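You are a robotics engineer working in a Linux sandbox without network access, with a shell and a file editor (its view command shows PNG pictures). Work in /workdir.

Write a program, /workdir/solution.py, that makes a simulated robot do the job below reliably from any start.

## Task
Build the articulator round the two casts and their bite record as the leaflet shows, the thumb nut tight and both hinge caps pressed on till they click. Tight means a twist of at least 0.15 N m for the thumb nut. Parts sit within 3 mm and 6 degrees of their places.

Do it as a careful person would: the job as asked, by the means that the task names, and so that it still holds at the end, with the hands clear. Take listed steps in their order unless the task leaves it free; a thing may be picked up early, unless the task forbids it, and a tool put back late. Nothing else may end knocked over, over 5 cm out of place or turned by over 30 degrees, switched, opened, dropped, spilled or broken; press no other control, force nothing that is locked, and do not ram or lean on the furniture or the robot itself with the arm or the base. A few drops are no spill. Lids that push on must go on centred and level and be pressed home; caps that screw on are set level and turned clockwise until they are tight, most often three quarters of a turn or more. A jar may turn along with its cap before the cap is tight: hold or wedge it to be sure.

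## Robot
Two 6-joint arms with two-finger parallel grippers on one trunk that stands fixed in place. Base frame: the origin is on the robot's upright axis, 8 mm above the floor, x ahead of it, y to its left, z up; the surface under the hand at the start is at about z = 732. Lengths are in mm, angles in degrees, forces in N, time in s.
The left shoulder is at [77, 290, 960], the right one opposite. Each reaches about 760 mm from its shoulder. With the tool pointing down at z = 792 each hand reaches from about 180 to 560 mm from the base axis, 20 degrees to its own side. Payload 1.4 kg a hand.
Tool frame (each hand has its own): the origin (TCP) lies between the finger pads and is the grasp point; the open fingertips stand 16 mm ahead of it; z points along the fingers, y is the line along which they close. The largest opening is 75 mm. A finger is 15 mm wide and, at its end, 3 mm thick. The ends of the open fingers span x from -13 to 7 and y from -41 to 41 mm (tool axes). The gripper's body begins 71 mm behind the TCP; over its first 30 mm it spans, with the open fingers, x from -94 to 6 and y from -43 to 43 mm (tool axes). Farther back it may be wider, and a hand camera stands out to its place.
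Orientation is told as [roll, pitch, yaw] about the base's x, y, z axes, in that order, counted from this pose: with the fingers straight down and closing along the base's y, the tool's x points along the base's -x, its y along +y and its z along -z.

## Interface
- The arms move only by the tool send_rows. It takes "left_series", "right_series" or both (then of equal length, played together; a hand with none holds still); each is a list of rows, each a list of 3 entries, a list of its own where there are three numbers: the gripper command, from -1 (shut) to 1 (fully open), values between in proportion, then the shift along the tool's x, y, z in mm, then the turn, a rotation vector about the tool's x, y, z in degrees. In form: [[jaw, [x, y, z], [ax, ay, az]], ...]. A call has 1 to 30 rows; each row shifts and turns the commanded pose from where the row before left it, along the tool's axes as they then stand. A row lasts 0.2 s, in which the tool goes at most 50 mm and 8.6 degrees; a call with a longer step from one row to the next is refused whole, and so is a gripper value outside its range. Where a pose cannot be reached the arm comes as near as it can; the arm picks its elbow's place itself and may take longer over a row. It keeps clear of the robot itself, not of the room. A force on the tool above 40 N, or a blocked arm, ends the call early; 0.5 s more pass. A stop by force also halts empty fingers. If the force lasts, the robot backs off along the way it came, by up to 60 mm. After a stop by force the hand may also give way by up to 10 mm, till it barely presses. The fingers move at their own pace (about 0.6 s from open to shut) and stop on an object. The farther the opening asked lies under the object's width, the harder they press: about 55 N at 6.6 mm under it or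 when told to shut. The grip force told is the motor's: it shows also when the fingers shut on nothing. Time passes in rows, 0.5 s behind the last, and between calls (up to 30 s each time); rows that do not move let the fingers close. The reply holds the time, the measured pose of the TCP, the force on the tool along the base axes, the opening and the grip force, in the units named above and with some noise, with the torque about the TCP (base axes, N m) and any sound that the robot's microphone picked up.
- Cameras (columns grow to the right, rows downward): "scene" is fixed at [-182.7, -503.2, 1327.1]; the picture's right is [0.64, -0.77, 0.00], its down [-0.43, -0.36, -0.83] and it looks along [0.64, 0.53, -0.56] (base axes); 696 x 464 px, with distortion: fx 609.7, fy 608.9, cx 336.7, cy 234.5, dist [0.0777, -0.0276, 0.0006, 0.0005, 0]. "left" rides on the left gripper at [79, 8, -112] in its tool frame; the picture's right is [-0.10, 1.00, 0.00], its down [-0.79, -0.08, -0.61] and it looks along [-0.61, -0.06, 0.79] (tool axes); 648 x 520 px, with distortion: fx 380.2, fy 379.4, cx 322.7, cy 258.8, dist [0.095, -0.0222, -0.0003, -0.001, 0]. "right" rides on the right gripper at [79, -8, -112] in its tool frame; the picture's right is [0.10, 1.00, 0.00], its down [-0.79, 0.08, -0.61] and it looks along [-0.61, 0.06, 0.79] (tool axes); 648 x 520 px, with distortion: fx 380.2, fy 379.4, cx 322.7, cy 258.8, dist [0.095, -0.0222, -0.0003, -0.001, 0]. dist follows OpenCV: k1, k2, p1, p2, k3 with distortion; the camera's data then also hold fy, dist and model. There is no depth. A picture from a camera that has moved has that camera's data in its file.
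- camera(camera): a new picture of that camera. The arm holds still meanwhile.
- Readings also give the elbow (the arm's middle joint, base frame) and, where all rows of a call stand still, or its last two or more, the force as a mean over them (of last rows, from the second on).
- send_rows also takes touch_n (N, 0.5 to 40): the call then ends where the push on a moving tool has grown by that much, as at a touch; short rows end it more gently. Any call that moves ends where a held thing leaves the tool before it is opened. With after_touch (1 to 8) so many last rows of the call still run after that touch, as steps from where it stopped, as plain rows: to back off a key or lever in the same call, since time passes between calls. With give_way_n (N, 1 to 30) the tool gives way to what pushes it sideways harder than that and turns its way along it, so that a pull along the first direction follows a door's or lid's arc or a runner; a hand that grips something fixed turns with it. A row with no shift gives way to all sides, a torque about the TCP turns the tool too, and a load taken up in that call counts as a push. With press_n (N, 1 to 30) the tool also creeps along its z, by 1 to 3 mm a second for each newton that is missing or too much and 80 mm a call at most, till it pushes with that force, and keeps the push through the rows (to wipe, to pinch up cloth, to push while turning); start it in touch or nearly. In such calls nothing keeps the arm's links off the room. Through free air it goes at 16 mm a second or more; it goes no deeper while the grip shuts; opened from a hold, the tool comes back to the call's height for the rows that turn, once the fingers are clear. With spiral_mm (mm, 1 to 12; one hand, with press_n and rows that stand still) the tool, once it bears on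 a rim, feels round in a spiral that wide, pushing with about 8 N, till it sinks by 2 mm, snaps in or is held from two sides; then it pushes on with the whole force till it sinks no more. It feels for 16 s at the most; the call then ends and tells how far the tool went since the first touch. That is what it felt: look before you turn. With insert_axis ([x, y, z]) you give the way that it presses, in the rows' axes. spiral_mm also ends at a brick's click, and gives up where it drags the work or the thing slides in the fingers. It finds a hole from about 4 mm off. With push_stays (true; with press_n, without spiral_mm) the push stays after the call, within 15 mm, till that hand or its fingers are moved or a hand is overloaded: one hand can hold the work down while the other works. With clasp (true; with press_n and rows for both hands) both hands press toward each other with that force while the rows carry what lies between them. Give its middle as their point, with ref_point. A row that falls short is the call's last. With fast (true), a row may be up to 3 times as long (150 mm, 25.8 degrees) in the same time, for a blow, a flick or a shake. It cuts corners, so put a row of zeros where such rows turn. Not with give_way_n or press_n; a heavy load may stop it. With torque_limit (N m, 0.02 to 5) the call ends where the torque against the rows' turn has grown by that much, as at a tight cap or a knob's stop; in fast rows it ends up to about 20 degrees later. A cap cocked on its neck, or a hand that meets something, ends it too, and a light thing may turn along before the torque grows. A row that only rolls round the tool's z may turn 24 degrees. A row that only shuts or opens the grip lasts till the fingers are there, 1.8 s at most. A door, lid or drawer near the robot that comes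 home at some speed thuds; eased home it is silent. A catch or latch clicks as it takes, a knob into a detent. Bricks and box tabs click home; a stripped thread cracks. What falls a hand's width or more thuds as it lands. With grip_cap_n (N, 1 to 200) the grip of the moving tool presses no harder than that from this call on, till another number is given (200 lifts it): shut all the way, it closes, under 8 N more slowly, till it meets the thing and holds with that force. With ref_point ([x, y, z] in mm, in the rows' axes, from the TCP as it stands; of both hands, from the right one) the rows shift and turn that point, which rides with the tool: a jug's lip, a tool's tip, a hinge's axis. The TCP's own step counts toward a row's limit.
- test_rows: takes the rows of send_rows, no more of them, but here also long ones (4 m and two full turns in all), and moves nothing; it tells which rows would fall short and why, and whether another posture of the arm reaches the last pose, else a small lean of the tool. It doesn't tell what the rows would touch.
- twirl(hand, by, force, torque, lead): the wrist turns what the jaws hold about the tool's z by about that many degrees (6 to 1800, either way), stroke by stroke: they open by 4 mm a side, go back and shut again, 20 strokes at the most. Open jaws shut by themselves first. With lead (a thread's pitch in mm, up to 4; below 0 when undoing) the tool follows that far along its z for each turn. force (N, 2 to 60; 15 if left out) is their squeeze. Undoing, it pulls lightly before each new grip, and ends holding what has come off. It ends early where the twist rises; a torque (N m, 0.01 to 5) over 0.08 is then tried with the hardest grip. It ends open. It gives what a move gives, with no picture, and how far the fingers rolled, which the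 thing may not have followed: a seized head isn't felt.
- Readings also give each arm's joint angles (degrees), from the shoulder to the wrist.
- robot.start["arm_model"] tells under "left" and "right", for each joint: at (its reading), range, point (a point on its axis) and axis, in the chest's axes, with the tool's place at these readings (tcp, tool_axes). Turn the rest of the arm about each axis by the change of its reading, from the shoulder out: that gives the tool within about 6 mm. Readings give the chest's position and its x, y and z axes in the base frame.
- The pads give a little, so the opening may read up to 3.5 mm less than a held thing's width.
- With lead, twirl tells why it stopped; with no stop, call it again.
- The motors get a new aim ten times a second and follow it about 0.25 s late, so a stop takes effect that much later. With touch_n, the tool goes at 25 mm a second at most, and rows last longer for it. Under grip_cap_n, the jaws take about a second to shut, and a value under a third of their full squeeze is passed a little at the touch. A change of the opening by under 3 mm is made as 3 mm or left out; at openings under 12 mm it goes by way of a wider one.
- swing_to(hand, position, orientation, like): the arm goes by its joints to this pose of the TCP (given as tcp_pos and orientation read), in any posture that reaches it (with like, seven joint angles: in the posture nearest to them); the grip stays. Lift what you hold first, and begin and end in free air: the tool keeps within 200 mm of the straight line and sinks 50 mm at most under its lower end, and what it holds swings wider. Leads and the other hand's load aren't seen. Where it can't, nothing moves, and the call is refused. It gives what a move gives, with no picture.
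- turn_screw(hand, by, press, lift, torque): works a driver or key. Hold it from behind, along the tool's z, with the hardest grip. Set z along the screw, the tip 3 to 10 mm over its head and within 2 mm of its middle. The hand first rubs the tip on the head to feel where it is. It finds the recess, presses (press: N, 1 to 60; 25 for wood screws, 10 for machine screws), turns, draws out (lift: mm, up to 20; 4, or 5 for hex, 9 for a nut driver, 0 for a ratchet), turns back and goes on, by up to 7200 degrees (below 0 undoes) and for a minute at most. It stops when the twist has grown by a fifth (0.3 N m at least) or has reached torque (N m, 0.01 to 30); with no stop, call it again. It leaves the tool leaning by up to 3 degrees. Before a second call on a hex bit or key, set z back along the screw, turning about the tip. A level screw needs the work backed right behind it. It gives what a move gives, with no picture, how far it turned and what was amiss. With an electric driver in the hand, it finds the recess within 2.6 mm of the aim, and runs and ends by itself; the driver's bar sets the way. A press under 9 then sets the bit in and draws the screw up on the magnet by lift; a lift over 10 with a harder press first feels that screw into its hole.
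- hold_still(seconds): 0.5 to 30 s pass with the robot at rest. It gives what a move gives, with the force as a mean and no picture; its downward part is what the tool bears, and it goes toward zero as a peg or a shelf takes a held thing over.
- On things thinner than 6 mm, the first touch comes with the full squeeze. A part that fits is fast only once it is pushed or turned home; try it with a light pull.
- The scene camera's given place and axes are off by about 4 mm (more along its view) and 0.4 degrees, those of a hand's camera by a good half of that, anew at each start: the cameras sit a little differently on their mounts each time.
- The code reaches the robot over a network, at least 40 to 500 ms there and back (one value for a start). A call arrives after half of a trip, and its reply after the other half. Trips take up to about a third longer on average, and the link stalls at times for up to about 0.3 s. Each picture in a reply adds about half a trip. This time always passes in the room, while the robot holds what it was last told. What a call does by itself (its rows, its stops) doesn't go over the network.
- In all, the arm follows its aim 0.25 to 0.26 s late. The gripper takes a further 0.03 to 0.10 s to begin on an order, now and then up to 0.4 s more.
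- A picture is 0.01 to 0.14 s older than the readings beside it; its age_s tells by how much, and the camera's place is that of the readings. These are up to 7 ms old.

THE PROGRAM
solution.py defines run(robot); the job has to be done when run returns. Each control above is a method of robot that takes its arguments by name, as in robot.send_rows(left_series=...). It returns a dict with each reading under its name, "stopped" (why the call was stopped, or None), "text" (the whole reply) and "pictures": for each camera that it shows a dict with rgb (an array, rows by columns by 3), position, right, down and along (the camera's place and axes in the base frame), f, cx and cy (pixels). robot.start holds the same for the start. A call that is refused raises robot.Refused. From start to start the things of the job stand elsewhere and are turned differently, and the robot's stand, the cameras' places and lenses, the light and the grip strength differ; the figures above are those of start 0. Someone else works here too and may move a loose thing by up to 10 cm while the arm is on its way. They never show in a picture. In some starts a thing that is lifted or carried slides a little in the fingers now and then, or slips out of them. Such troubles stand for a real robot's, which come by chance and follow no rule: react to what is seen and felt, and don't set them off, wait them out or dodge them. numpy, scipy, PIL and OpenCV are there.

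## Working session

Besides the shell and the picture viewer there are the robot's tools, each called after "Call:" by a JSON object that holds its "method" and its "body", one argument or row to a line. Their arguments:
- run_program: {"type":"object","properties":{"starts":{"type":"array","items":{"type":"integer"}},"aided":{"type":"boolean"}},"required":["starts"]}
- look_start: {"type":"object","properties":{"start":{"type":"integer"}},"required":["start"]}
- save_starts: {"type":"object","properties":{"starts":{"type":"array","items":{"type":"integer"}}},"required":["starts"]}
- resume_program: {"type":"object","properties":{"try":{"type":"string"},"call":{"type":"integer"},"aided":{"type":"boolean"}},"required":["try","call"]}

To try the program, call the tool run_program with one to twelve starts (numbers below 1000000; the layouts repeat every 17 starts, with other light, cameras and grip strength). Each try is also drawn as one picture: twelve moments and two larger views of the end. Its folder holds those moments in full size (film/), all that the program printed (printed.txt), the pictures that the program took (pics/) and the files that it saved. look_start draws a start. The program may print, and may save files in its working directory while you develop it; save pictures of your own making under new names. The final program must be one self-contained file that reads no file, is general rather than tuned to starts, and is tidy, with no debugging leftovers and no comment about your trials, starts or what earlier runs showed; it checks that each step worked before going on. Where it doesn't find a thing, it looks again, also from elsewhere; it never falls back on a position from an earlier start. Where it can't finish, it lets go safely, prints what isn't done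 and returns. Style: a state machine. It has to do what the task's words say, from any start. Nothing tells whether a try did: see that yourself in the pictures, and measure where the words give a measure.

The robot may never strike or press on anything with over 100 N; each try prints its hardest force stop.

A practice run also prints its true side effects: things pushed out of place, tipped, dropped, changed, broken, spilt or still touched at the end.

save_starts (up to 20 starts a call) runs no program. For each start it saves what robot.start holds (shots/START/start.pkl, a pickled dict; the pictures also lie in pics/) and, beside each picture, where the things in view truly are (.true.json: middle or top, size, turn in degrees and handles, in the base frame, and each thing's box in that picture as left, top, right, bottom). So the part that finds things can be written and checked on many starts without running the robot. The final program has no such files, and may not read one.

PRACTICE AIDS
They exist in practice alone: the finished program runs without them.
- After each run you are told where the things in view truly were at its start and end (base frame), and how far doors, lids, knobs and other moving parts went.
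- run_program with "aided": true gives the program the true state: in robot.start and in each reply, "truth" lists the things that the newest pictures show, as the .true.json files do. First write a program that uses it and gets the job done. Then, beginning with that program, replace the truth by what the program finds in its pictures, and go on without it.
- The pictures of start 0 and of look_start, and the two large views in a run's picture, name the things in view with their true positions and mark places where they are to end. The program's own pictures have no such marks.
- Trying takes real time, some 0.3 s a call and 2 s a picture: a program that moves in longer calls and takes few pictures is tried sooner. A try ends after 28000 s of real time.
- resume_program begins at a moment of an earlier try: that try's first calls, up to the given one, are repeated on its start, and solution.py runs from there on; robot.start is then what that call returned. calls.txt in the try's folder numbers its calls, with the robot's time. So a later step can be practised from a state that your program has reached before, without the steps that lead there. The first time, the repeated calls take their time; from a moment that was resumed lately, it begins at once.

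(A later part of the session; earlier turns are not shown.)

```bash
cd /workdir && cat src/h_world.py; cat dev/build.py; cat dev/story.sh
```

```text
# ---------------------------------------------------------------------------
# Finding the things and keeping track of them
# ---------------------------------------------------------------------------

MODEL_ERROR = spread(0.15, 0.1)
CAMERA_ERROR = spread(0.5, 0.15)
ANYWHERE = spread([40, 40, 0.15], [0.15, 0.15, 15])
NUDGED = spread([4, 4, 0.1], [0.1, 0.1, 5])
PLAY = spread([1.5, 1.5, 0.5], [0.8, 0.8, 2])
SLID = spread(3, 5)
TUMBLED = spread(5, [10, 10, 6])
LYING = spread([5, 5, 0.5], [1, 1, 6])
SLIDING = spread([6, 0.3, 7], [1.5, 9, 1.5])
LEVEL = spread([1e3, 1e3, 0.6], [0.9, 0.9, 1e3])
GOOD_FIT, SURE_FIT = 0.5, 0.8


def carried(doubt, frame):
    """A doubt about a frame, in the axes that the frame is given in."""
    return adjoint(frame) @ doubt @ adjoint(frame).T


def in_fingers(rest, doubt):
    return carried(doubt, inverse(rest) @ pose(PAD))


def about_middle(shape, rest, doubt):
    return carried(doubt, pose(shape.middle, rest[:3, :3].T))


class Thing(Node):
    def __init__(self, belief, name, kind, seat=(0, 0, 0), base=None):
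        self.name, self.kind, self.shape, self.seat, self.base = name, kind, kind.shape, pose(seat), base
        self.found = self.fallen = self.set_on = self.fastened = False
        self.best_score = self.lead_over_twins = 0.0
        self.mishaps = collections.Counter()
        super().__init__(belief, None, np.eye(4), np.zeros((6, 6)))

    def attach(self, parent, rest, doubt):
        super().attach(parent, rest, self.possible(doubt))

    def possible(self, doubt):
        """A round thing's turn about its own axis neither shows nor matters."""
        keep = np.array([1, 1, 1, 1, 1, self.kind.period != ROUND])
        return doubt * keep * keep[:, None]

    def unsettle(self):
        self.belief.loosen(self, self.slack, 1.0)

    @property
    def slack(self):
        """How it may have moved unnoticed."""
        steady = self.loose and not self.leaning
        return self.possible(PLAY if self.done else about_middle(self.shape, self.rest, NUDGED) if steady else SLID)

    @property
    def loose(self):
        """Whether it rests on the bench, rather than in the fingers or in another thing."""
        return self.parent.parent is None

    @property
    def leaning(self):
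        return self.fallen and apply(self.rest - self.shape.laid_down(self.rest), self.shape.skin)[:, 2].max() > 3

    def lie_flat(self):
        """A fallen part that leans on nothing lies flat on the bench, whatever a picture seems to say."""
        if self.fallen and self.loose and not self.leaning:
            flat = self.shape.laid_down(self.rest)
            self.belief.learn(self.parent, self, flat, np.linalg.inv(about_middle(self.shape, flat, LEVEL / 4)))

    @property
    def middle(self):
        return apply(self.placed, self.shape.middle)

    @property
    def sought(self):
        """Whether to look out for it: it is missing, or what was taken for it has never fitted very well."""
        doubtful = not self.found or (self.loose and self.best_score < SURE_FIT)
        return doubtful and not self.fallen and self.name not in IN_STAND

    @property
    def done(self):
        return self.set_on and (self.fastened or self.kind not in (NUT, CAP))

    @property
    def meeting(self):
        """The point of it at which it meets what it goes onto."""
        return self.kind.lead + max(self.base.seat[2, 3] - self.seat[2, 3], 0) * UP

    def centred(self, at):
        """The pose, shifted onto the middle of what the part goes onto."""
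        return shifted(at, apply(self.base.placed @ inverse(self.base.seat) @ self.seat - at, self.meeting) * [1, 1, 0])

    def misfit(self, place):
        """The shift of its middle, its turn and its tilt, counted from a place."""
        off = inverse(place) @ self.placed
        turn = 0.0 if self.kind.period == ROUND else wrap(yaw_of(off), self.kind.period)
        return self.middle - apply(place, self.shape.middle), turn, tilt_of(off)

    def sits(self, place, limits):
        shift, turn, tilt = self.misfit(place)
        if self.kind in (NUT, CAP) and not self.fastened:
            shift, tilt = (shift - np.clip(shift[2], 0, self.kind.proud - 1) * UP) * [0.45, 0.45, 1], tilt / 2
        return norm(shift) < limits[0] and np.hypot(turn, tilt) < limits[1]

    def turns(self, first=0.0):
        return np.array([upright(0, 0, 0, first + yaw) for yaw in np.arange(0, 360, self.kind.period)])


class World:
    def __init__(self, robot):
        self.robot, self.belief = robot, Belief()
        self.bench = Node(self.belief, None, pose((0, 0, 738)), spread([0, 0, 15], [0.03, 0.03, 0]))
        self.left, self.right = self.hands = [Hand(robot, self.belief, name) for name in SIDE]
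        self.left.other, self.right.other = self.right, self.left
        self.frame, self.leaflet, self.stand = fixtures = [
            Thing(self.belief, *named) for named in (("frame", FRAME), ("leaflet", LEAFLET), ("stand", STAND))]
        self.named = {thing.name: thing for thing in fixtures}
        for name, kind, seat, base in STEPS:
            self.named[name] = Thing(self.belief, name, kind, seat, self.named[base])
        self.things = list(self.named.values())
        self.parts = self.things[len(fixtures):]
        self.site = None

    def study_fingers(self, hand):
        """Finds how the camera sits on its mount from the outlines of the fingers."""
        fit = Fit(hand.picture(), finger_outlines(hand.gap), *self.belief.expect(hand.camera, hand.tool), reach=20)
        if fit.score > GOOD_FIT:
            self.belief.learn(hand.camera, hand.tool, fit.at, fit.information, fit.pull)

    def look(self, hand):
        sight = Sight(self, hand, hand.picture())
        sight.study()
        return sight

    def settle(self, part, placed):
        """Takes a part that has fallen to be where it was found."""
        if part.kind.reversible and tilt_of(placed) > 90:
            placed = placed @ pose(part.shape.middle, rot("x", 180)) @ pose(-part.shape.middle)
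        parent = next((holder for holder, place in self.sockets(part)
                       if norm(apply(placed - holder.placed @ place, part.kind.lead) * [1, 1, 0.4]) < 8
                       and tilt_of(placed) < 20), self.bench)
        part.found = part.fallen = True
        part.attach(parent, inverse(parent.placed) @ placed, spread(1.5, 2))
        part.lie_flat()

    def laid_down(self, shape, placed):
        return self.bench.placed @ shape.laid_down(inverse(self.bench.placed) @ placed)

    def sockets(self, part):
        """What the part can be stuck into, and where."""
        holes = [(self.stand, turn @ pose(IN_STAND[part.name])) for turn in self.stand.turns() if part.name in IN_STAND]
        return holes + [(self.frame, other.seat) for other in self.parts if other.kind is part.kind]

    def solids(self, but):
        return [planes for thing in self.things if thing.found and but not in (thing, thing.parent)
                for planes in screens_of(thing.shape, thing.placed)]

    def vacant(self, thing, position):
        """Whether the thing could lie there: over the bench, and not where another thing is."""
        return self.on_bench(position) and outside(self.solids(thing), position) > 2

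    def jostle(self, share=0.1):
        """The frame and all that is on it may have shifted under a touch, but seated parts stay level and together."""
        self.belief.loosen(self.frame, NUDGED / 200, 1.0)
        for part in self.parts:
            if part.parent is self.frame:
                self.belief.loosen(part, part.possible(share * PLAY), 1.0)
            if part.done:
                level = upright(*part.rest[:2, 3], part.seat[2, 3], yaw_of(part.rest))
                self.belief.learn(self.frame, part, level, np.linalg.inv(LEVEL))
                sideways = adjoint(pose(-part.meeting))[:2] / part.kind.play
                self.belief.learn(part.base, part, inverse(part.base.placed) @ part.centred(part.placed), sideways.T @ sideways)

    def place_of(self, part):
        """Where the leaflet draws the part."""
        return self.frame.placed @ part.seat

    def seat_of(self, part):
        return part.centred(self.place_of(part))

    def on_bench(self, positions):
        if self.site is None:
            return (np.abs(positions[..., :2] - [475, 0]) < [275, 500]).all(-1)
        return (np.abs(apply(inverse(self.site), positions)[..., :2] - [75, -25]) < [295, 495]).all(-1)


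class Sight:
    """What one picture tells of the world."""

    def __init__(self, world, hand, view):
        self.world, self.belief, self.hand, self.camera, self.view = world, world.belief, hand, hand.camera, view
        self.eye, self.gripper = hand.camera.placed, gripper_shape(round(hand.gap))
        self.confirmed, self.screened = {}, []

    def study(self):
        """Learns from the surest fits first, so that they guide the others."""
        world = self.world
        fits = {thing: self.fit(thing) for thing in world.things if thing.found and self.in_view(thing)}
        for thing in sorted(fits, key=lambda thing: -fits[thing].score * min(fits[thing].support, 40) ** 0.25):
            if fits[thing].seen > 0.15:
                self.track(thing)
        self.screened = [thing for thing, fit in fits.items() if fit.seen < 0.25]
        for thing in world.things:
            if thing.sought and (thing is world.frame or world.frame.parent):
                self.find(thing)

    @property
    def shows_articulator(self):
        frame = self.world.frame
        return frame.found and any(thing is frame or thing.set_on for thing in self.confirmed)

    def in_view(self, thing):
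        middle = apply(inverse(self.eye), thing.middle)
        return middle[2] > 30 and norm(middle[:2]) - thing.shape.radius < middle[2]

    def screens(self, thing, at):
        """The solids that may hide the thing, in the camera's axes."""
        screens = screens_of(self.gripper, inverse(self.camera.rest))
        middle, back, other_hand = apply(at, thing.shape.middle), inverse(self.eye), self.hand.other
        others = [(other.shape, at @ other.rest if other.parent is thing else back @ other.placed)
                  for other in self.world.things if other is not thing and other.found]
        for shape, other_at in others + [(gripper_shape(round(other_hand.gap)), back @ other_hand.tool.placed)]:
            there = apply(other_at, shape.middle)
            if norm(unit(there) - unit(middle)) < shape.radius / norm(there) + thing.shape.radius / norm(middle) + 0.05:
                screens += screens_of(shape, other_at)
        return screens

    def fit(self, thing, slack=None):
        expected, doubt = self.belief.expect(self.camera, thing)
        return self.fit_near(thing, expected, doubt if slack is None else 3 * doubt + slack)

    def fit_near(self, thing, expected, doubt):
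        """The best fit within the doubt, by way of a search where that spans more than a few pixels."""
        shape, view, doubt, screens = thing.shape, self.view, doubt + MODEL_ERROR, self.screens(thing, expected)
        fits = [Fit(view, shape, expected, doubt, screens, 5)]
        if fits[0].seen > 0.15 and fits[0].score < 0.93:
            blur, guesses = fits[0].outline.variants(expected, doubt)
            if blur > 2:
                starts = search(view, shape, guesses, screens, 2 * int(min(1.5 * blur + 2, 45)), thing.kind.colour, 2)
                fits += [Fit(view, shape, expected, doubt, screens, 6, start) for _, start in starts]
        return max(fits, key=lambda fit: fit.merit)

    def track(self, thing):
        fit = self.fit(thing)
        held = thing.parent is self.hand.tool
        if fit.seen > 0.35 and (fit.score < 0.8 or held):
            slack = thing.possible(in_fingers(thing.rest, SLIDING)) if held else thing.slack
            moved = self.fit_slidden(thing, slack) if held else self.fit(thing, slack)
            if moved.merit > fit.merit + 0.08 and moved.score > GOOD_FIT + 0.05 and moved.seen > 0.3:
                self.belief.loosen(thing, slack, 1.0)
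                fit = moved
        if fit.score > GOOD_FIT and fit.seen > 0.2:
            self.learn(thing, fit)
        elif thing.loose and fit.seen > 0.5 and fit.score < 0.3 and thing is not self.world.leaflet:
            thing.found = False
        if thing.kind.twins and thing.loose and fit.score > 0.35 and fit.seen > 0.2:
            self.tell_from_twins(thing, fit.at)

    def tell_from_twins(self, thing, at):
        """Adds up the evidence, picture by picture, for the pose against those that look much like it."""
        own, *others = (Fit(self.view, thing.shape, at @ twin, 10 * MODEL_ERROR, self.screens(thing, at @ twin), 4).evidence
                        for twin in (np.eye(4), *thing.kind.twins))
        thing.lead_over_twins = leads = 0.8 * thing.lead_over_twins + own - np.array(others)
        if leads.min() < 0:
            thing.attach(thing.parent, thing.rest @ thing.kind.twins[leads.argmin()], NUDGED / 4)
            thing.lead_over_twins = -leads.min()

    def fit_slidden(self, thing, slack):
        """A held thing slides down along the pads and turns about the line between them."""
        expected, doubt = self.belief.expect(self.camera, thing)
        screens, down = self.screens(thing, expected), self.hand.tool.placed[2, :3] * [-1, 0, -1]
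        guesses = [inverse(self.camera.rest) @ pose(PAD, rot("y", turn)) @ pose(slide * down - PAD) @ thing.rest
                   for turn in (-36, -27, -19, -12, -7, -3, 0, 3, 7, 12, 19, 27, 36) for slide in range(-4, 21, 4)]
        starts = [start for _, start in search(self.view, thing.shape, guesses, screens, 8, thing.kind.colour, 4)]
        fits = [Fit(self.view, thing.shape, expected, doubt + slack + MODEL_ERROR, screens, 6, start)
                for start in starts + [expected]]
        return max(fits, key=lambda fit: fit.merit)

    def learn(self, thing, fit):
        error = MODEL_ERROR * (100 if thing is self.world.leaflet else 25 if thing.fallen and thing.loose else 1)
        self.belief.learn(self.camera, thing, fit.at, fit.information, fit.pull, error)
        thing.lie_flat()
        self.eye, thing.best_score = self.camera.placed, max(thing.best_score, fit.score)
        self.confirmed[thing] = fit.score

    def find(self, thing):
        """Looks for a thing that stands upright anywhere on the bench."""
        world, finds = self.world, []
        bench, doubt = self.belief.expect(self.camera, world.bench)
        score, seen = (0.45, 0.2) if thing is world.leaflet else (0.6, 0.6)
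        score = thing.best_score + 0.1 if thing.found else score
        score, reaches = (SURE_FIT, (12, 24, 36)) if world.site is None else (score, (8,))
        for rest, reach in itertools.product(self.proposals(thing)[:10], reaches):
            prior = carried(doubt, inverse(rest)) + thing.possible(ANYWHERE) + MODEL_ERROR
            fit = Fit(self.view, thing.shape, bench @ rest, prior, self.screens(thing, bench @ rest), reach)
            if fit.score > score and fit.seen > seen and self.coloured(thing, fit):
                finds.append((fit, rest))
        if not finds:
            return
        fit, rest = max(finds, key=lambda find: find[0].score)
        thing.attach(world.bench, rest, ANYWHERE)
        thing.found, thing.best_score, thing.lead_over_twins = True, 0.0, 0.0
        self.learn(thing, fit)
        if thing.kind.twins:
            self.tell_from_twins(thing, fit.at)
        if world.site is None:
            world.site = thing.placed
        if thing is world.stand:
            self.fill_stand()

    def coloured(self, thing, fit):
        inner = (fit.outline.pixels - 3 * fit.outline.normals)[fit.outline.contour]
        return not thing.kind.colour or self.view.sample(inner[None], self.view.colour(thing.kind.colour)).mean() > 0.3

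    def proposals(self, thing, stances=(np.eye(4),), floors=(0,)):
        """Poses, at these heights over the bench, in which the thing would fit the picture, the likeliest first."""
        world, shape, found = self.world, thing.shape, []
        bench, reach = inverse(self.eye) @ world.bench.placed, 16 + 2 * int(min(shape.radius / 12, 14))
        spots = self.behind_frame if thing is world.leaflet else self.blobs if thing.kind.colour else self.sweep
        for stance in stances:
            for rests in spots(thing, bench, stance, floors):
                guesses = [bench @ rest @ stance for rest in rests]
                screens = self.screens(thing, guesses[0])
                for score, start in search(self.view, shape, guesses, screens, reach, thing.kind.colour, 3):
                    start = start @ inverse(stance)
                    position = self.on_plane(bench, start[:3, 3], rests[0][2, 3])
                    found.append((score, upright(*position, yaw_of(inverse(bench) @ start)) @ stance))
        return [rest for _, rest in sorted(found, key=lambda item: -item[0])]

    def explain(self, but):
        """Marks the gripper and the edges of all known things in the view."""
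        known = self.gripper_mask()
        for thing in self.world.things:
            if thing.found and thing is not but:
                at = inverse(self.eye) @ thing.placed
                outline = Outline(self.view, thing.shape, at, self.screens(thing, at), None)
                half = outline.normals[:, ::-1] * [1, -1] * outline.length[:, None] / 2
                dashes = np.stack([outline.pixels - half, outline.pixels + half], 1).round().astype(np.int32)
                cv2.polylines(known, dashes, False, 1, 8 if thing is self.world.leaflet else 4)
        self.view.explain(known)

    def strokes(self):
        """The rays to both ends of each straight edge in the picture that is not explained."""
        view = self.view
        ends = cv2.createLineSegmentDetector().detect(cv2.cvtColor(view.rgb, cv2.COLOR_RGB2GRAY))[0].reshape(-1, 2, 2)
        explained = view.sample(np.linspace(ends[:, 0], ends[:, 1], 12), view.explained).mean(0) > 0.7
        return view.rays(ends).reshape(-1, 2, 3)[(norm(ends[:, 0] - ends[:, 1]) > 20) & ~explained] @ self.eye[:3, :3].T

    def support(self, points):
        """How clearly the picture shows an edge along each column of points."""
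        pixels = self.view.project(apply(inverse(self.eye), points))
        bins = direction_bins((pixels[-1] - pixels[0])[:, ::-1] * [1, -1])
        x, y = np.clip(pixels.round().astype(int), -1, [self.view.width, self.view.height]).T + SEARCH_PAD
        return np.array(self.view.edges)[bins[:, None], y, x].mean(1)

    def gripper_mask(self):
        mask = np.zeros(self.view.rgb.shape[:2], np.uint8)
        for corners in self.gripper.corners:
            hull = cv2.convexHull(self.view.project(apply(inverse(self.camera.rest), corners)).astype(np.int32))
            cv2.polylines(cv2.fillConvexPoly(mask, hull, 1), [hull], True, 1, 9)
        return mask

    def fill_stand(self):
        """The posts and the pin stand in the stand's holes; each is confirmed before it is gripped."""
        world = self.world
        nearer = min(world.stand.turns(), key=lambda turn: norm(apply(world.stand.placed @ turn, IN_STAND["left post"])
                                                                - world.frame.middle))
        for name, hole in IN_STAND.items():
            thing = world.named[name]
            if thing.parent in (None, world.stand):
                lean = 2.0 if thing.kind is PIN else 0.5
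                thing.attach(world.stand, nearer @ pose(hole), spread([0.4, 0.4, 0.3], [lean, lean, 1.5]))
                thing.found = True

    @staticmethod
    def on_plane(bench, ray, height):
        """Where a ray meets the level plane at a height over the bench, in the bench's axes."""
        eye, way = inverse(bench)[:3, 3], ray @ bench[:3, :3]
        return eye + way * (height - eye[2]) / min(way[2], -1e-6)

    def behind_frame(self, *_):
        site = inverse(self.world.bench.placed) @ self.world.site
        yield [site @ upright(x, y, 0, yaw) for x in range(190, 320, 30) for y in range(-120, 121, 40) for yaw in (-4, 0, 4)]

    def blobs(self, thing, bench, stance, floors):
        """For each patch of the thing's colour and size, the ways in which it might lie there."""
        world, shape = self.world, thing.shape
        mask = (self.view.colour(thing.kind.colour) > 0.5) * (1 - self.gripper_mask())
        mask = cv2.morphologyEx(mask, cv2.MORPH_OPEN, np.ones((3, 3), np.uint8))
        _, _, stats, centres = cv2.connectedComponentsWithStats(mask)
        middle, solids, found = apply(stance, shape.middle)[2], world.solids(thing), []
        for area, ray in zip(stats[1:, cv2.CC_STAT_AREA], self.view.rays(centres)[1:]):
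            for floor in floors:
                position = self.on_plane(bench, ray, floor + middle)
                size = shape.radius * self.view.focal[0] / max(apply(bench, position)[2], 1)
                there = apply(world.bench.placed, position)
                if 0.3 < area / size ** 2 < 5 and world.vacant(thing, there):
                    if not floor or outside(solids, there - middle * UP) < 8:
                        yaws = thing.kind.yaws(stance, 15 if shape.radius < 60 else 7.5)
                        found.append((-area, [upright(*position[:2], floor, yaw) for yaw in yaws]))
        return [rests for _, rests in sorted(found, key=lambda item: item[0])[:8]]

    def sweep(self, thing, bench, *_, cell=1.5):
        """The likeliest places of a flat thing's outline, in the picture redrawn as if taken from straight above."""
        middle = thing.shape.middle[2]
        y, x = np.mgrid[-560:660:cell, 180:860:cell].astype(np.float32)
        pixels = self.view.project(apply(bench, np.stack([x, y, np.full_like(x, 2 * middle)], -1)))
        rows, columns = np.nonzero(self.view.inside(pixels))
        if not len(rows):
            return []
        window = np.s_[rows.min():rows.max() + 1, columns.min():columns.max() + 1]
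        x, y, pixels = x[window], y[window], pixels[window]
        shown = padded(self.view.inside(pixels).astype(np.float32), 0)
        maps = [layer * shown for layer in edge_maps(self.view.sample(pixels))]
        points, _, outward, _, contour = thing.shape.seen_from(1e4 * UP + 1)
        chosen = np.flatnonzero(contour)[::max(1, contour.sum() // 60)]
        found = []
        for yaw in np.arange(0, thing.kind.period, 4):
            turn = rot("z", yaw).T
            offsets = np.round(points[chosen] @ turn / cell).astype(int) + SEARCH_PAD
            score = sum(maps[b][row:row + x.shape[0]:2, column:column + x.shape[1]:2]
                        for b, (column, row, _) in zip(direction_bins(outward[chosen] @ turn), offsets))
            _, top, _, (column, row) = cv2.minMaxLoc(score)
            position = np.array([x[2 * row, 2 * column], y[2 * row, 2 * column], middle])
            if top > 0.4 * len(chosen) and self.world.vacant(thing, apply(self.world.bench.placed, position)):
                found.append((-top, [upright(*position[:2], 0, yaw)]))
        return [rests for _, rests in sorted(found, key=lambda item: item[0])[:4]]
"""python3 dev/build.py [final] [extra.py ...]: concatenates src (and the dev wrapper) into solution.py"""
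import glob,sys
text=''.join(open(f).read().rstrip('\n')+'\n\n\n' for f in sorted(glob.glob('/workdir/src/*.py')))
if 'final' not in sys.argv:
    text+=open('/workdir/dev/wrapper.py').read()
    for f in sys.argv[1:]: text+='\n\n'+open(f).read()
open('/workdir/solution.py','w').write(text.rstrip('\n')+'\n')
compile(text,'solution.py','exec');print(text.count('\n'),'lines')
#!/bin/bash
# story.sh run [pattern]: compact list of plans, searches and setbacks
grep -E "^(SEARCH|TURN_BACK|DRAW)|SETBACK|  now |cost [0-9]" /workdir/runs/$1/log.txt | sed -E 's/Grip\(width=([0-9]+).*yaw=([0-9.]+), cost=[0-9.]+\)/w\1 y\2/; s/ t=[0-9]+ cpu/ cpu/; s/SETBACK Setback/!!/; s/ +/ /g' | cut -c1-90 | uniq -c | sed -E 's/^ +1 //' | tr '\n' '|'; echo
```

```bash
cd /workdir && head -c 600 runs/049_start3005/calls.txt; echo; cat dev/wrapper.py | head -120; python3 dev/build.py
```

```text
1 0.8 s swing_to
2 3.8 s send_rows
3 6.3 s send_rows
4 6.4 s camera
5 7.9 s send_rows
6 8.0 s camera
7 8.9 s swing_to
8 11.3 s send_rows
9 13.7 s send_rows
10 13.8 s camera
11 15.3 s send_rows
12 15.4 s camera
13 19.7 s send_rows
14 19.8 s camera
15 24.1 s send_rows
16 24.2 s camera
17 27.9 s send_rows
18 28.0 s camera
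19 32.8 s send_rows
20 32.9 s camera
21 36.5 s send_rows
22 36.6 s camera
23 39.7 s send_rows
24 39.8 s camera
25 42.8 s send_rows
26 47.0 s send_rows
27 47.2 s camera
28 52.3 s send_rows
29 52.5 s camera
30 55.5 s send_rows
31 55.6 s camera
32 59.8 s send_rows
33 59.9 s camera

# ---- development wrapper: logging only ----
import pickle, time, traceback, io, os
np.set_printoptions(suppress=True, linewidth=220, precision=2)
RESUME = None
_log = []
_T0 = time.process_time()
def log(*a):
    _log.append(' '.join(('%.2f' % x if isinstance(x, float) else str(x)) for x in a))
def tw(a):
    return to_twist(a) * [1, 1, 1, 57.3, 57.3, 57.3]
class Spy:
    def __init__(s, robot):
        s.r = robot; s.start = robot.start; s.Refused = robot.Refused; s.n = 0; s.pics = 0; s.calls = []; s.truth = {}; s.clock = 0; s.last = robot.start
    def __getattr__(s, name):
        f = getattr(s.r, name)
        def g(**k):
            try: rep = f(**k)
            except s.Refused as e:
                log('   REFUSED', name, e); raise
            s.n += 1; s.pics += name == 'camera'
            s.calls.append((name, k, {a: b for a, b in rep.items() if a != 'pictures'}))
            if name == 'camera': s.truth = rep.get('truth', [])
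            if 'clock' in rep: s.clock = rep['clock']; s.last = rep
            odd = {a: b for a, b in rep.items() if b and not a.startswith(('left_', 'right_', 'chest', 'left joints', 'right joints')) and a not in ('text', 'truth', 'pictures', 'clock')}
            if odd: log('   #%d' % s.n, name, odd)
            return rep
        return g
_study = Sight.study; _fit = Sight.fit; _learn = Sight.learn; _track = Sight.track
def study(s):
    s.fits = {}; s.learned = {}; t = time.process_time()
    before = {x: (x.found, s.belief.expect(s.camera, x)[0]) for x in s.world.things if x.parent}
    _study(s); out = s.confirmed
    spy = s.world.robot
    im = (255 * (s.view.rgb[..., ::-1] / 255.) ** .8).astype(np.uint8); im = cv2.resize(im, None, fx=1.5, fy=1.5, interpolation=cv2.INTER_CUBIC)
    words = []
    for x, f in {**s.fits, **s.learned}.items():
        if f.seen < 0.2: continue
        words.append('%s%s %d/%d' % ('' if x in out else '!', ('+' if x in out and not before.get(x, [0])[0] else '') + x.name[0] + x.name.split()[-1][:3], f.score * 100, f.seen * 100))
        o = f.outline; miss, clear = o.misses(f.at, .7)
        for p, m, c in zip(s.view.project(apply(f.at, o.points)), miss, clear):
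            q = (p + .5) * 1.5 - .5
            cv2.circle(im, (int(q[0] * 16), int(q[1] * 16)), 9, ((0, 255, 0) if x in out else (0, 255, 255)) if abs(m) < 1 and c > .3 else (0, 0, 255), -1, cv2.LINE_AA, 4)
    cv2.imwrite('v%04d.jpg' % spy.n, im[::-1, ::-1], [cv2.IMWRITE_JPEG_QUALITY, 88])
    log('  look #%d p%d %s %.1fs' % (spy.n, spy.pics, s.hand.name[0], time.process_time() - t), ', '.join(words))
    for x in (s.world.frame, JOB.part):
        if x in out and x in before: log('      surprise', x.name, tw(inverse(before[x][1]) @ s.belief.expect(s.camera, x)[0]))
    if JOB.part and JOB.part.kind is NUT and not JOB.held and JOB.part.parent is s.world.frame: log('      NUT', *[tw(inverse(s.world.frame.placed @ x.seat) @ x.placed).round(1) for x in (JOB.part, s.world.named['arm'], s.world.named['upper cast'], s.world.named['bite record'])])
    if JOB.held: log('      to target', tw(inverse(JOB.target) @ JOB.part.placed))
    return out
def fit(s, thing, *a):
    f = _fit(s, thing, *a)
    if not a: s.fits[thing] = f
    return f
def learn(s, thing, f):
    s.learned[thing] = f; return _learn(s, thing, f)
Sight.study, Sight.fit, Sight.learn = study, fit, learn
_creep = Hand.creep; _follow = Hand.follow; _jaws = Hand.set_jaws
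D6 = np.array([1, 1, 1, 57.3, 57.3, 57.3])
def creep(s, goal, point, push=NO_FORCE, free=True, **k):
    a = s.missing(goal, point) * D6; q = s.joints; _creep(s, goal, point, push, free, **k)
    log('    creep #%d' % s.robot.n, a.round(1), '->', (s.missing(goal, point) * D6).round(1), 'dq', (s.joints - q).round(2), 'F', s.reading('ft_force'), *(['push %.1f h %.2f' % (norm(push), JOB.height)] if JOB.held and not free else ['force', push.round(1)] if push.any() else []))
def follow(s, path, *a, **k):
    _follow(s, path, *a, **k)
    if len(path) > 2: log('    follow #%d' % s.robot.n, s.name[0], len(path), s.tool.placed[:3, 3].round(0), 'q', s.joints.round(0), 'err', s.joints - path[-1], 'load', s.load, 'fr', s.friction_at(s.joints))
_send = Hand.send
def send(s, c, **k):
    import sys
    who = sys._getframe(2).f_code.co_name; a = s.tool.placed; _send(s, c, **k)
    if who in ('tighten', 'press'): log('    %s #%d' % (who, s.robot.n), 'moved', (-s.missing(a, PAD) * D6).round(1), 'lag6 %.2f' % (s.command - s.joints - s.load)[5], 'F', s.reading('ft_force'), 'T', s.reading('torque'), s.gap)
Hand.send = send
def jaws(s, *a, **k):
    _jaws(s, *a, **k); log('    jaws #%d' % s.robot.n, a, s.gap, s.reading('grip_force'), 'F', s.reading('ft_force'))
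Hand.creep, Hand.follow, Hand.set_jaws = creep, follow, jaws
_CONST = lambda: {k: v for k, v in globals().items() if isinstance(v, (Kind, type)) and getattr(v, '__module__', None) == Kind.__module__}
class _P(pickle.Pickler):
    def persistent_id(s, o):
        if isinstance(o, Spy): return 'robot'
        if not hasattr(s, 'ids'):
            s.ids = {id(v): k for k, v in _CONST().items()}; s.ids.update({id(v.shape): k + '.shape' for k, v in _CONST().items() if isinstance(v, Kind)})
        return s.ids.get(id(o))
class _U(pickle.Unpickler):
    def persistent_load(s, k): return s.spy if k == 'robot' else eval(k)
    def load(s):
        j = super().load()
        for x in j.world.things:
            x.best_score = getattr(x, 'best_score', 1.0)
        for h in j.world.hands: h.roughness = getattr(h, 'roughness', np.ones(6))
        return j
def snapshot(job, name):
    for h in job.world.hands: h.reply = {k: v for k, v in h.reply.items() if k != 'pictures'}
    with open('s%04d_%s.pkl' % (job.robot.n, name), 'wb') as f: _P(f, 1).dump(job)
def _state(name):
    f = getattr(Job, name)
    @functools.wraps(f)
    def g(s):
        log('%s %s #%d t=%.0f cpu=%.0f' % (name.upper(), s.part.name if s.part else '', s.robot.n, s.robot.clock, time.process_time() - _T0))
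        if name in SNAP: snapshot(s, name)
        try: out = f(s)
        except Exception as e:
            log('  SETBACK', repr(e)); raise
        finally: open('log.txt', 'w').write('\n'.join(_log) + '\n')
        if name in ('plan', 'look_ahead', 'make_room') and out == s.approach: log('   ', s.part.name, s.move.hand.name, s.move.grip, 'tilt %.0f cost %.1f' % (s.move.tilt, s.move.cost), 'stopover' if s.move.stopover else '')
        if name in ('make_room', 'press') and s.touch: log('    touch', s.touch.hand.name, 'cost %.1f lean %.0f' % (s.touch.cost, 180 - tilt_of(s.touch.attitude)), s.touch.shift)
        if name in ('search', 'draw') and s.part.parent: log('    now', s.part.found, s.part.middle, 'tilt %.0f' % tilt_of(s.part.placed))
        if name == 'verify': log('    seat error', tw(inverse(s.world.frame.placed @ s.part.seat) @ s.part.placed))
        if name in ('survey', 'finish'):
            for x in s.world.things: log('   ', x.name, x.found, x.done, x.middle.round(1), '%.1f %.1f' % (wrap(yaw_of(x.placed) - 90), tilt_of(x.placed)))
            if name == 'finish':
                for x in s.world.parts: log('    MISFIT', x.name, tw(inverse(s.world.place_of(x)) @ x.placed).round(1))
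            log('    bench', s.world.bench.placed[2, 3])
        return out
    setattr(Job, name, g)
SNAP = ('choose', 'search', 'lift', 'insert', 'tighten', 'recover', 'inspect')
STATES = 'prepare start_afresh survey search look_again choose look_ahead make_room draw turn_back bring plan approach grip lift carry insert true_up release verify reach_nut grip_nut straighten_cast slacken tighten open_nut centre_arm press check_cap put_down recover inspect finish'.split()
def run(robot):
    global JOB
    for n in STATES:
        if hasattr(Job, n): _state(n)
    spy = Spy(robot); pickle.dump({k: v for k, v in robot.start.items() if k != 'pictures'}, open('start.pkl', 'wb'))
    try:
2821 lines
```

Call:
{"method": "run_program", "body": {
  "starts": [3005],
  "aided": true
}}

```text
start 3005: the program ran to its end; ended at 1629 s after 887 calls; force stops 0; side effects: none; picture: runs/050_start3005/film.png
truly, at the start (base frame, mm): incisal table middle [339.0, 265.0, 744.0], turned -87.0 degrees; mounting plate middle [442.0, 340.0, 743.0], turned -111.0 degrees; yellow lower cast middle [337.0, 421.0, 753.0], turned -55.0 degrees; bite record middle [569.0, 382.0, 739.0], turned 108.0 degrees; green upper cast middle [561.0, 232.0, 763.0], turned -88.0 degrees; fork post middle [561.0, -168.0, 800.0], turned -81.0 degrees; fork post middle [576.0, -267.0, 800.0], turned -81.0 degrees; articulator arm middle [406.0, -96.0, 739.0], turned -75.0 degrees; incisal pin middle [570.0, -220.0, 795.0], turned -81.0 degrees; hinge cap middle [570.0, -93.0, 741.0], turned 155.0 degrees; hinge cap middle [570.0, 40.0, 741.0], turned 159.0 degrees; thumb nut middle [452.0, 213.0, 740.0], turned 98.0 degrees; disinfectant spray bottle trigger middle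 [578.0, -522.0, 1083.0], turned to -0.0 degrees (shut 0.0, open 20.0); disinfectant spray bottle middle [578.0, -553.0, 1016.0], turned -90.0 degrees; model molar middle [367.0, 684.0, 763.0], turned -90.0 degrees; model tongue middle [445.0, 592.0, 754.0], turned -90.0 degrees
truly, at the end (base frame, mm): incisal table middle [392.0, 97.0, 754.0], turned -102.0 degrees; mounting plate middle [464.0, 97.0, 753.0], turned -91.0 degrees; yellow lower cast middle [463.0, 97.0, 776.0], turned -92.0 degrees; bite record middle [460.0, 97.0, 797.0], turned -91.0 degrees; green upper cast middle [462.0, 98.0, 829.0], turned -91.0 degrees; fork post middle [521.0, 152.0, 798.0], turned -90.0 degrees; fork post middle [521.0, 42.0, 798.0], turned -90.0 degrees; articulator arm middle [453.0, 98.0, 841.0], turned -90.0 degrees; incisal pin middle [392.0, 97.0, 815.0], turned -32.0 degrees; hinge cap middle [521.0, 152.0, 856.0], turned 169.0 degrees; hinge cap middle [521.0, 42.0, 856.0], turned 156.0 degrees; thumb nut middle [463.0, 98.0, 854.0], turned 31.0 degrees; disinfectant spray bottle trigger middle [578.0, -522.0, 1083.0], turned to -0.0 degrees (shut 0.0, open 20.0); disinfectant spray bottle middle [578.0, -553.0, 1016.0], turned -90.0 degrees; model tongue middle [445.0, 592.0, 754.0], turned -90.0 degrees; post stand middle [566.0, -218.0, 748.0], turned -82.0 degrees
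truly, parts that move: disinfectant spray bottle trigger turns from 0 (shut) to 20 (open) degrees: -0 at the start, -0 to -0 on the way, -0 at the end
the thumb nut stands against a twist of 0.51 N m
the left cap has clicked
the right cap has clicked
not done: the left post sits off its place
calls 887 pics 177 clock 1629 cpu 147
```

```bash
cd /workdir && cp bak/solution_final_k.py solution.py && bash dev/story.sh 050_start3005; grep -n "MISFIT" runs/050_start3005/log.txt; grep -nE "^[A-Z_]+ left post|seat error" runs/050_start3005/log.txt | cut -c1-150
```

```text
 right cap left w27 y0.0 tilt 24 cost 6.9 stopover| incisal table left w30 y0.0 tilt 0 cost 0.0 | mounting plate left w54 y0.0 tilt 0 cost 0.2 | lower cast left w58 y0.0 tilt 12 cost 0.2 | bite record left w48 y270 tilt 0 cost 2.8 | upper cast left w58 y0.0 tilt 24 cost 0.7 | left post right w18 y0.0 tilt 36 cost 6.9 stopover| left post left w18 y0.0 tilt 24 cost 0.9 | right post right w18 y0.0 tilt 36 cost 1.9 | arm left w26 y0.0 tilt 24 cost 2.2 | thumb nut left w24 y0.0 tilt 24 cost 1.4 | left cap left w27 y0.0 tilt 44 cost 1.8 | touch left cost 0.2 lean 22 [0. 0. 0.]| right cap left w27 y0.0 tilt 24 cost 0.5 | touch left cost 0.4 lean 32 [0. 0. 0.]| incisal pin right w18 y0.0 tilt 36 cost 1.0 |
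1512:    MISFIT incisal table [ 0.1 -0.1  0.3  0.1  0.1  0.2]
1513:    MISFIT mounting plate [ 0.2  0.1  0.2  0.1  0.1 -1. ]
1514:    MISFIT lower cast [ 0.1 -0.1  0.4 -0.5  0.2 -2.2]
1515:    MISFIT bite record [-0.5  0.1  0.1 -0.2  0.2 -0.9]
1516:    MISFIT upper cast [-0.9  0.9  0.2  0.  -0.3 -1.5]
1517:    MISFIT left post [0.6 1.4 0.2 0.  0.8 6.4]
1518:    MISFIT right post [ 0.1 -0.1  0.   0.1 -0.1  0.1]
1519:    MISFIT arm [-0.4  0.8  0.3  0.2  0.1  0.2]
1520:    MISFIT thumb nut [-1.   0.7  0.   0.2 -0.1  0.1]
1521:    MISFIT left cap [ 0.3  0.2 -0.3  0.1 -0.1  0.1]
1522:    MISFIT right cap [ 0.  -0.2 -0.3  0.  -0.1 -0.3]
1523:    MISFIT incisal pin [-1.1  0.8 -0.4  0.4  0.5  0. ]
115:    seat error [-120.89  -46.6  -115.47    0.31    0.3   179.42]
178:    seat error [ 0.62 -0.1   1.05 -0.23  0.04  0.25]
244:    seat error [ 0.18 -0.11  1.36 -0.03 -0.5  -0.38]
302:    seat error [ 0.13  0.11  1.01 -0.18 -0.32 -0.12]
361:    seat error [0.4  0.15 0.89 0.31 0.34 0.2 ]
446:    seat error [-0.03  0.44  0.8  -0.09  0.04 -0.31]
448:LOOK_AHEAD left post #242 t=451 cpu=45
449:PLAN left post #242 t=451 cpu=46
451:APPROACH left post #242 t=451 cpu=46
459:GRIP left post #248 t=469 cpu=46
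467:LIFT left post #254 t=482 cpu=47
472:CARRY left post #256 t=485 cpu=47
473:BRING left post #256 t=485 cpu=47
480:INSERT left post #260 t=494 cpu=48
504:RELEASE left post #280 t=528 cpu=50
507:VERIFY left post #282 t=533 cpu=50
510:    seat error [   0.39 -110.3     1.16   -0.06    0.24   -0.34]
511:CHOOSE left post #283 t=533 cpu=51
512:LOOK_AHEAD left post #283 t=533 cpu=51
513:PLAN left post #283 t=533 cpu=51
515:APPROACH left post #283 t=533 cpu=52
523:GRIP left post #289 t=555 cpu=52
536:LIFT left post #299 t=575 cpu=53
541:CARRY left post #301 t=578 cpu=54
542:BRING left post #301 t=578 cpu=54
549:INSERT left post #305 t=589 cpu=55
571:TRUE_UP left post #323 t=619 cpu=57
572:RELEASE left post #323 t=619 cpu=57
575:VERIFY left post #325 t=625 cpu=57
578:    seat error [-0.79  0.42  0.62  0.15  0.95 -2.15]
579:CHOOSE left post #326 t=625 cpu=57
648:    seat error [-0.08 -0.04  1.52 -0.04  0.05  0.01]
724:    seat error [-0.69  0.36  1.    0.14  0.58  0.07]
783:    seat error [-0.73  0.5   5.85 -0.34  0.04  0.11]
1286:    seat error [ 0.29 -0.17  0.89  0.45  0.1   0.05]
1378:    seat error [ 0.24 -0.3   0.31 -0.3  -0.36 -0.26]
1477:    seat error [-1.25  0.15  0.1   0.54  0.5   0.02]
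```

```bash
cd /workdir && cat dev/snap.py; cat dev/misfits.py; ls runs/050_start3005/*.pkl | tr '\n' ' ' | sed 's#runs/050_start3005/##g'; echo; grep -E "look #" runs/050_start3005/log.txt | awk -F'#' '{split($2,a," "); if (a[1]>=323) print}' | sed -E 's/^ +look (#[0-9]+) p[0-9]+ (.) .*[ !]lpos ([0-9]+\/[0-9]+).*/\1\2:\3/' | grep -v look | tr '\n' ' '
```

```text
"""from snap import * ; job=load('runs/X/s....pkl')"""
import sys,os,glob,json,re,pickle,time
os.environ['OPENBLAS_NUM_THREADS']='1'
text=''.join(open(f).read()+'\n' for f in sorted(glob.glob('/workdir/'+os.environ.get('SRC','src')+'/*.py')))+open('/workdir/dev/wrapper.py').read()
open('/tmp/all.py','w').write(text);exec(compile(text,'/tmp/all.py','exec'))
def pic(f):
    d=json.load(open(f[:-3]+'json'));d['rgb']=cv2.imread(f)[...,::-1];return d
class Fake:
    Refused=RuntimeError;pics=0;clock=0;truth=[];n=0
    def camera(s,camera): return {'pictures':{camera:pic(s.file)}}
def load(f):
    u=_U(open(os.path.join('/workdir',f),'rb'));u.spy=Fake();j=u.load();globals()['JOB']=j
    for h in j.world.hands: h.sounds=[]
    return j
_load=load
def load(f):
    j=_load(f)
    for t in j.world.things:
        for k,v in dict(lead_over_twins=0.0,best_score=1.0,fallen=False).items():
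            if not hasattr(t,k): setattr(t,k,v)
    return j
"""dev/py misfits.py RUNPREFIX... : at each inspect's end, the parts that are over 1.8 mm / 3.3 deg off (own estimate)"""
from snap import *
for run in sorted(sum([glob.glob(f'/workdir/runs/{r}*') for r in sys.argv[1:]],[])):
    L=open(run+'/log.txt').read();out=[]
    ns=[int(n) for n in re.findall(r'\nINSPECT  #(\d+)',L)]
    for n in ns:
        w=load(f'{run}/s{n:04d}_inspect.pkl').world;s=''
        for p in w.parts:
            sh,tu,ti=p.misfit(w.place_of(p))
            if norm(sh)>1.9 or np.hypot(tu,ti)>3.4: s+=' %s(%.1f %.1f %.1f %.0f)'%(p.name[0]+p.name.split()[-1][:3],*(w.frame.placed[:3,:3].T@sh),np.hypot(tu,ti))
        out.append(s)
    s=''
    for name,v in re.findall(r'MISFIT ([a-z ]+) \[(.*)\]',L):
        v=np.array(v.split(),float);p=w.named[name];sh=apply(from_twist(v/D6),p.shape.middle)-p.shape.middle;a=norm(v[3:5+(p.kind.period!=ROUND)])
        if norm(sh)>1.9 or a>3.4: s+=' %s(%.1f %.0f)'%(name[0]+name.split()[-1][:3],norm(sh),a)
    print(run.split('/')[-1],' |'.join(out),'END',s)
calls.pkl s0037_choose.pkl s0049_lift.pkl s0055_insert.pkl s0066_choose.pkl s0075_lift.pkl s0081_insert.pkl s0098_choose.pkl s0109_lift.pkl s0115_insert.pkl s0136_choose.pkl s0147_lift.pkl s0153_insert.pkl s0168_choose.pkl s0179_lift.pkl s0186_insert.pkl s0200_choose.pkl s0210_lift.pkl s0216_insert.pkl s0242_choose.pkl s0254_lift.pkl s0260_insert.pkl s0283_choose.pkl s0299_lift.pkl s0305_insert.pkl s0326_choose.pkl s0339_lift.pkl s0345_insert.pkl s0372_choose.pkl s0388_lift.pkl s0390_lift.pkl s0396_insert.pkl s0415_choose.pkl s0425_lift.pkl s0431_insert.pkl s0445_choose.pkl s0454_tighten.pkl s0476_tighten.pkl s0495_tighten.pkl s0516_tighten.pkl s0535_tighten.pkl s0557_tighten.pkl s0579_tighten.pkl s0601_tighten.pkl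 s0623_tighten.pkl s0642_tighten.pkl s0666_tighten.pkl s0690_tighten.pkl s0702_choose.pkl s0717_lift.pkl s0723_insert.pkl s0749_choose.pkl s0766_choose.pkl s0783_lift.pkl s0789_insert.pkl s0809_choose.pkl s0824_choose.pkl s0834_lift.pkl s0840_insert.pkl s0875_choose.pkl s0875_inspect.pkl start.pkl 
#323l:73/78 #326l:73/94 #345r:85/44 #348r:85/37 #372r:85/49 #396l:84/92 #400l:85/91 #412l:88/84 #415l:84/81 #420l:76/38 #427l:85/45 #431l:87/85 #433l:81/85 #442l:84/86 #445l:87/83 #447l:85/83 #450l:81/23 #468l:92/23 #490l:84/23 #509l:81/23 #530l:80/24 #549l:85/25 #571l:88/24 #593l:89/25 #615l:84/22 #637l:87/25 #656l:88/24 #680l:86/22 #696l:84/38 #699l:88/30 #702l:84/37 #723l:70/63 #726l:75/60 #740l:71/67 #742l:71/67 #744l:70/67 #746l:72/66 #749l:77/44 #754l:65/72 #766l:69/70 #840r:90/28 #842l:90/76 #847r:82/27 #878r:89/24 #880r:94/24 #884l:90/77 #886l:86/67 
```

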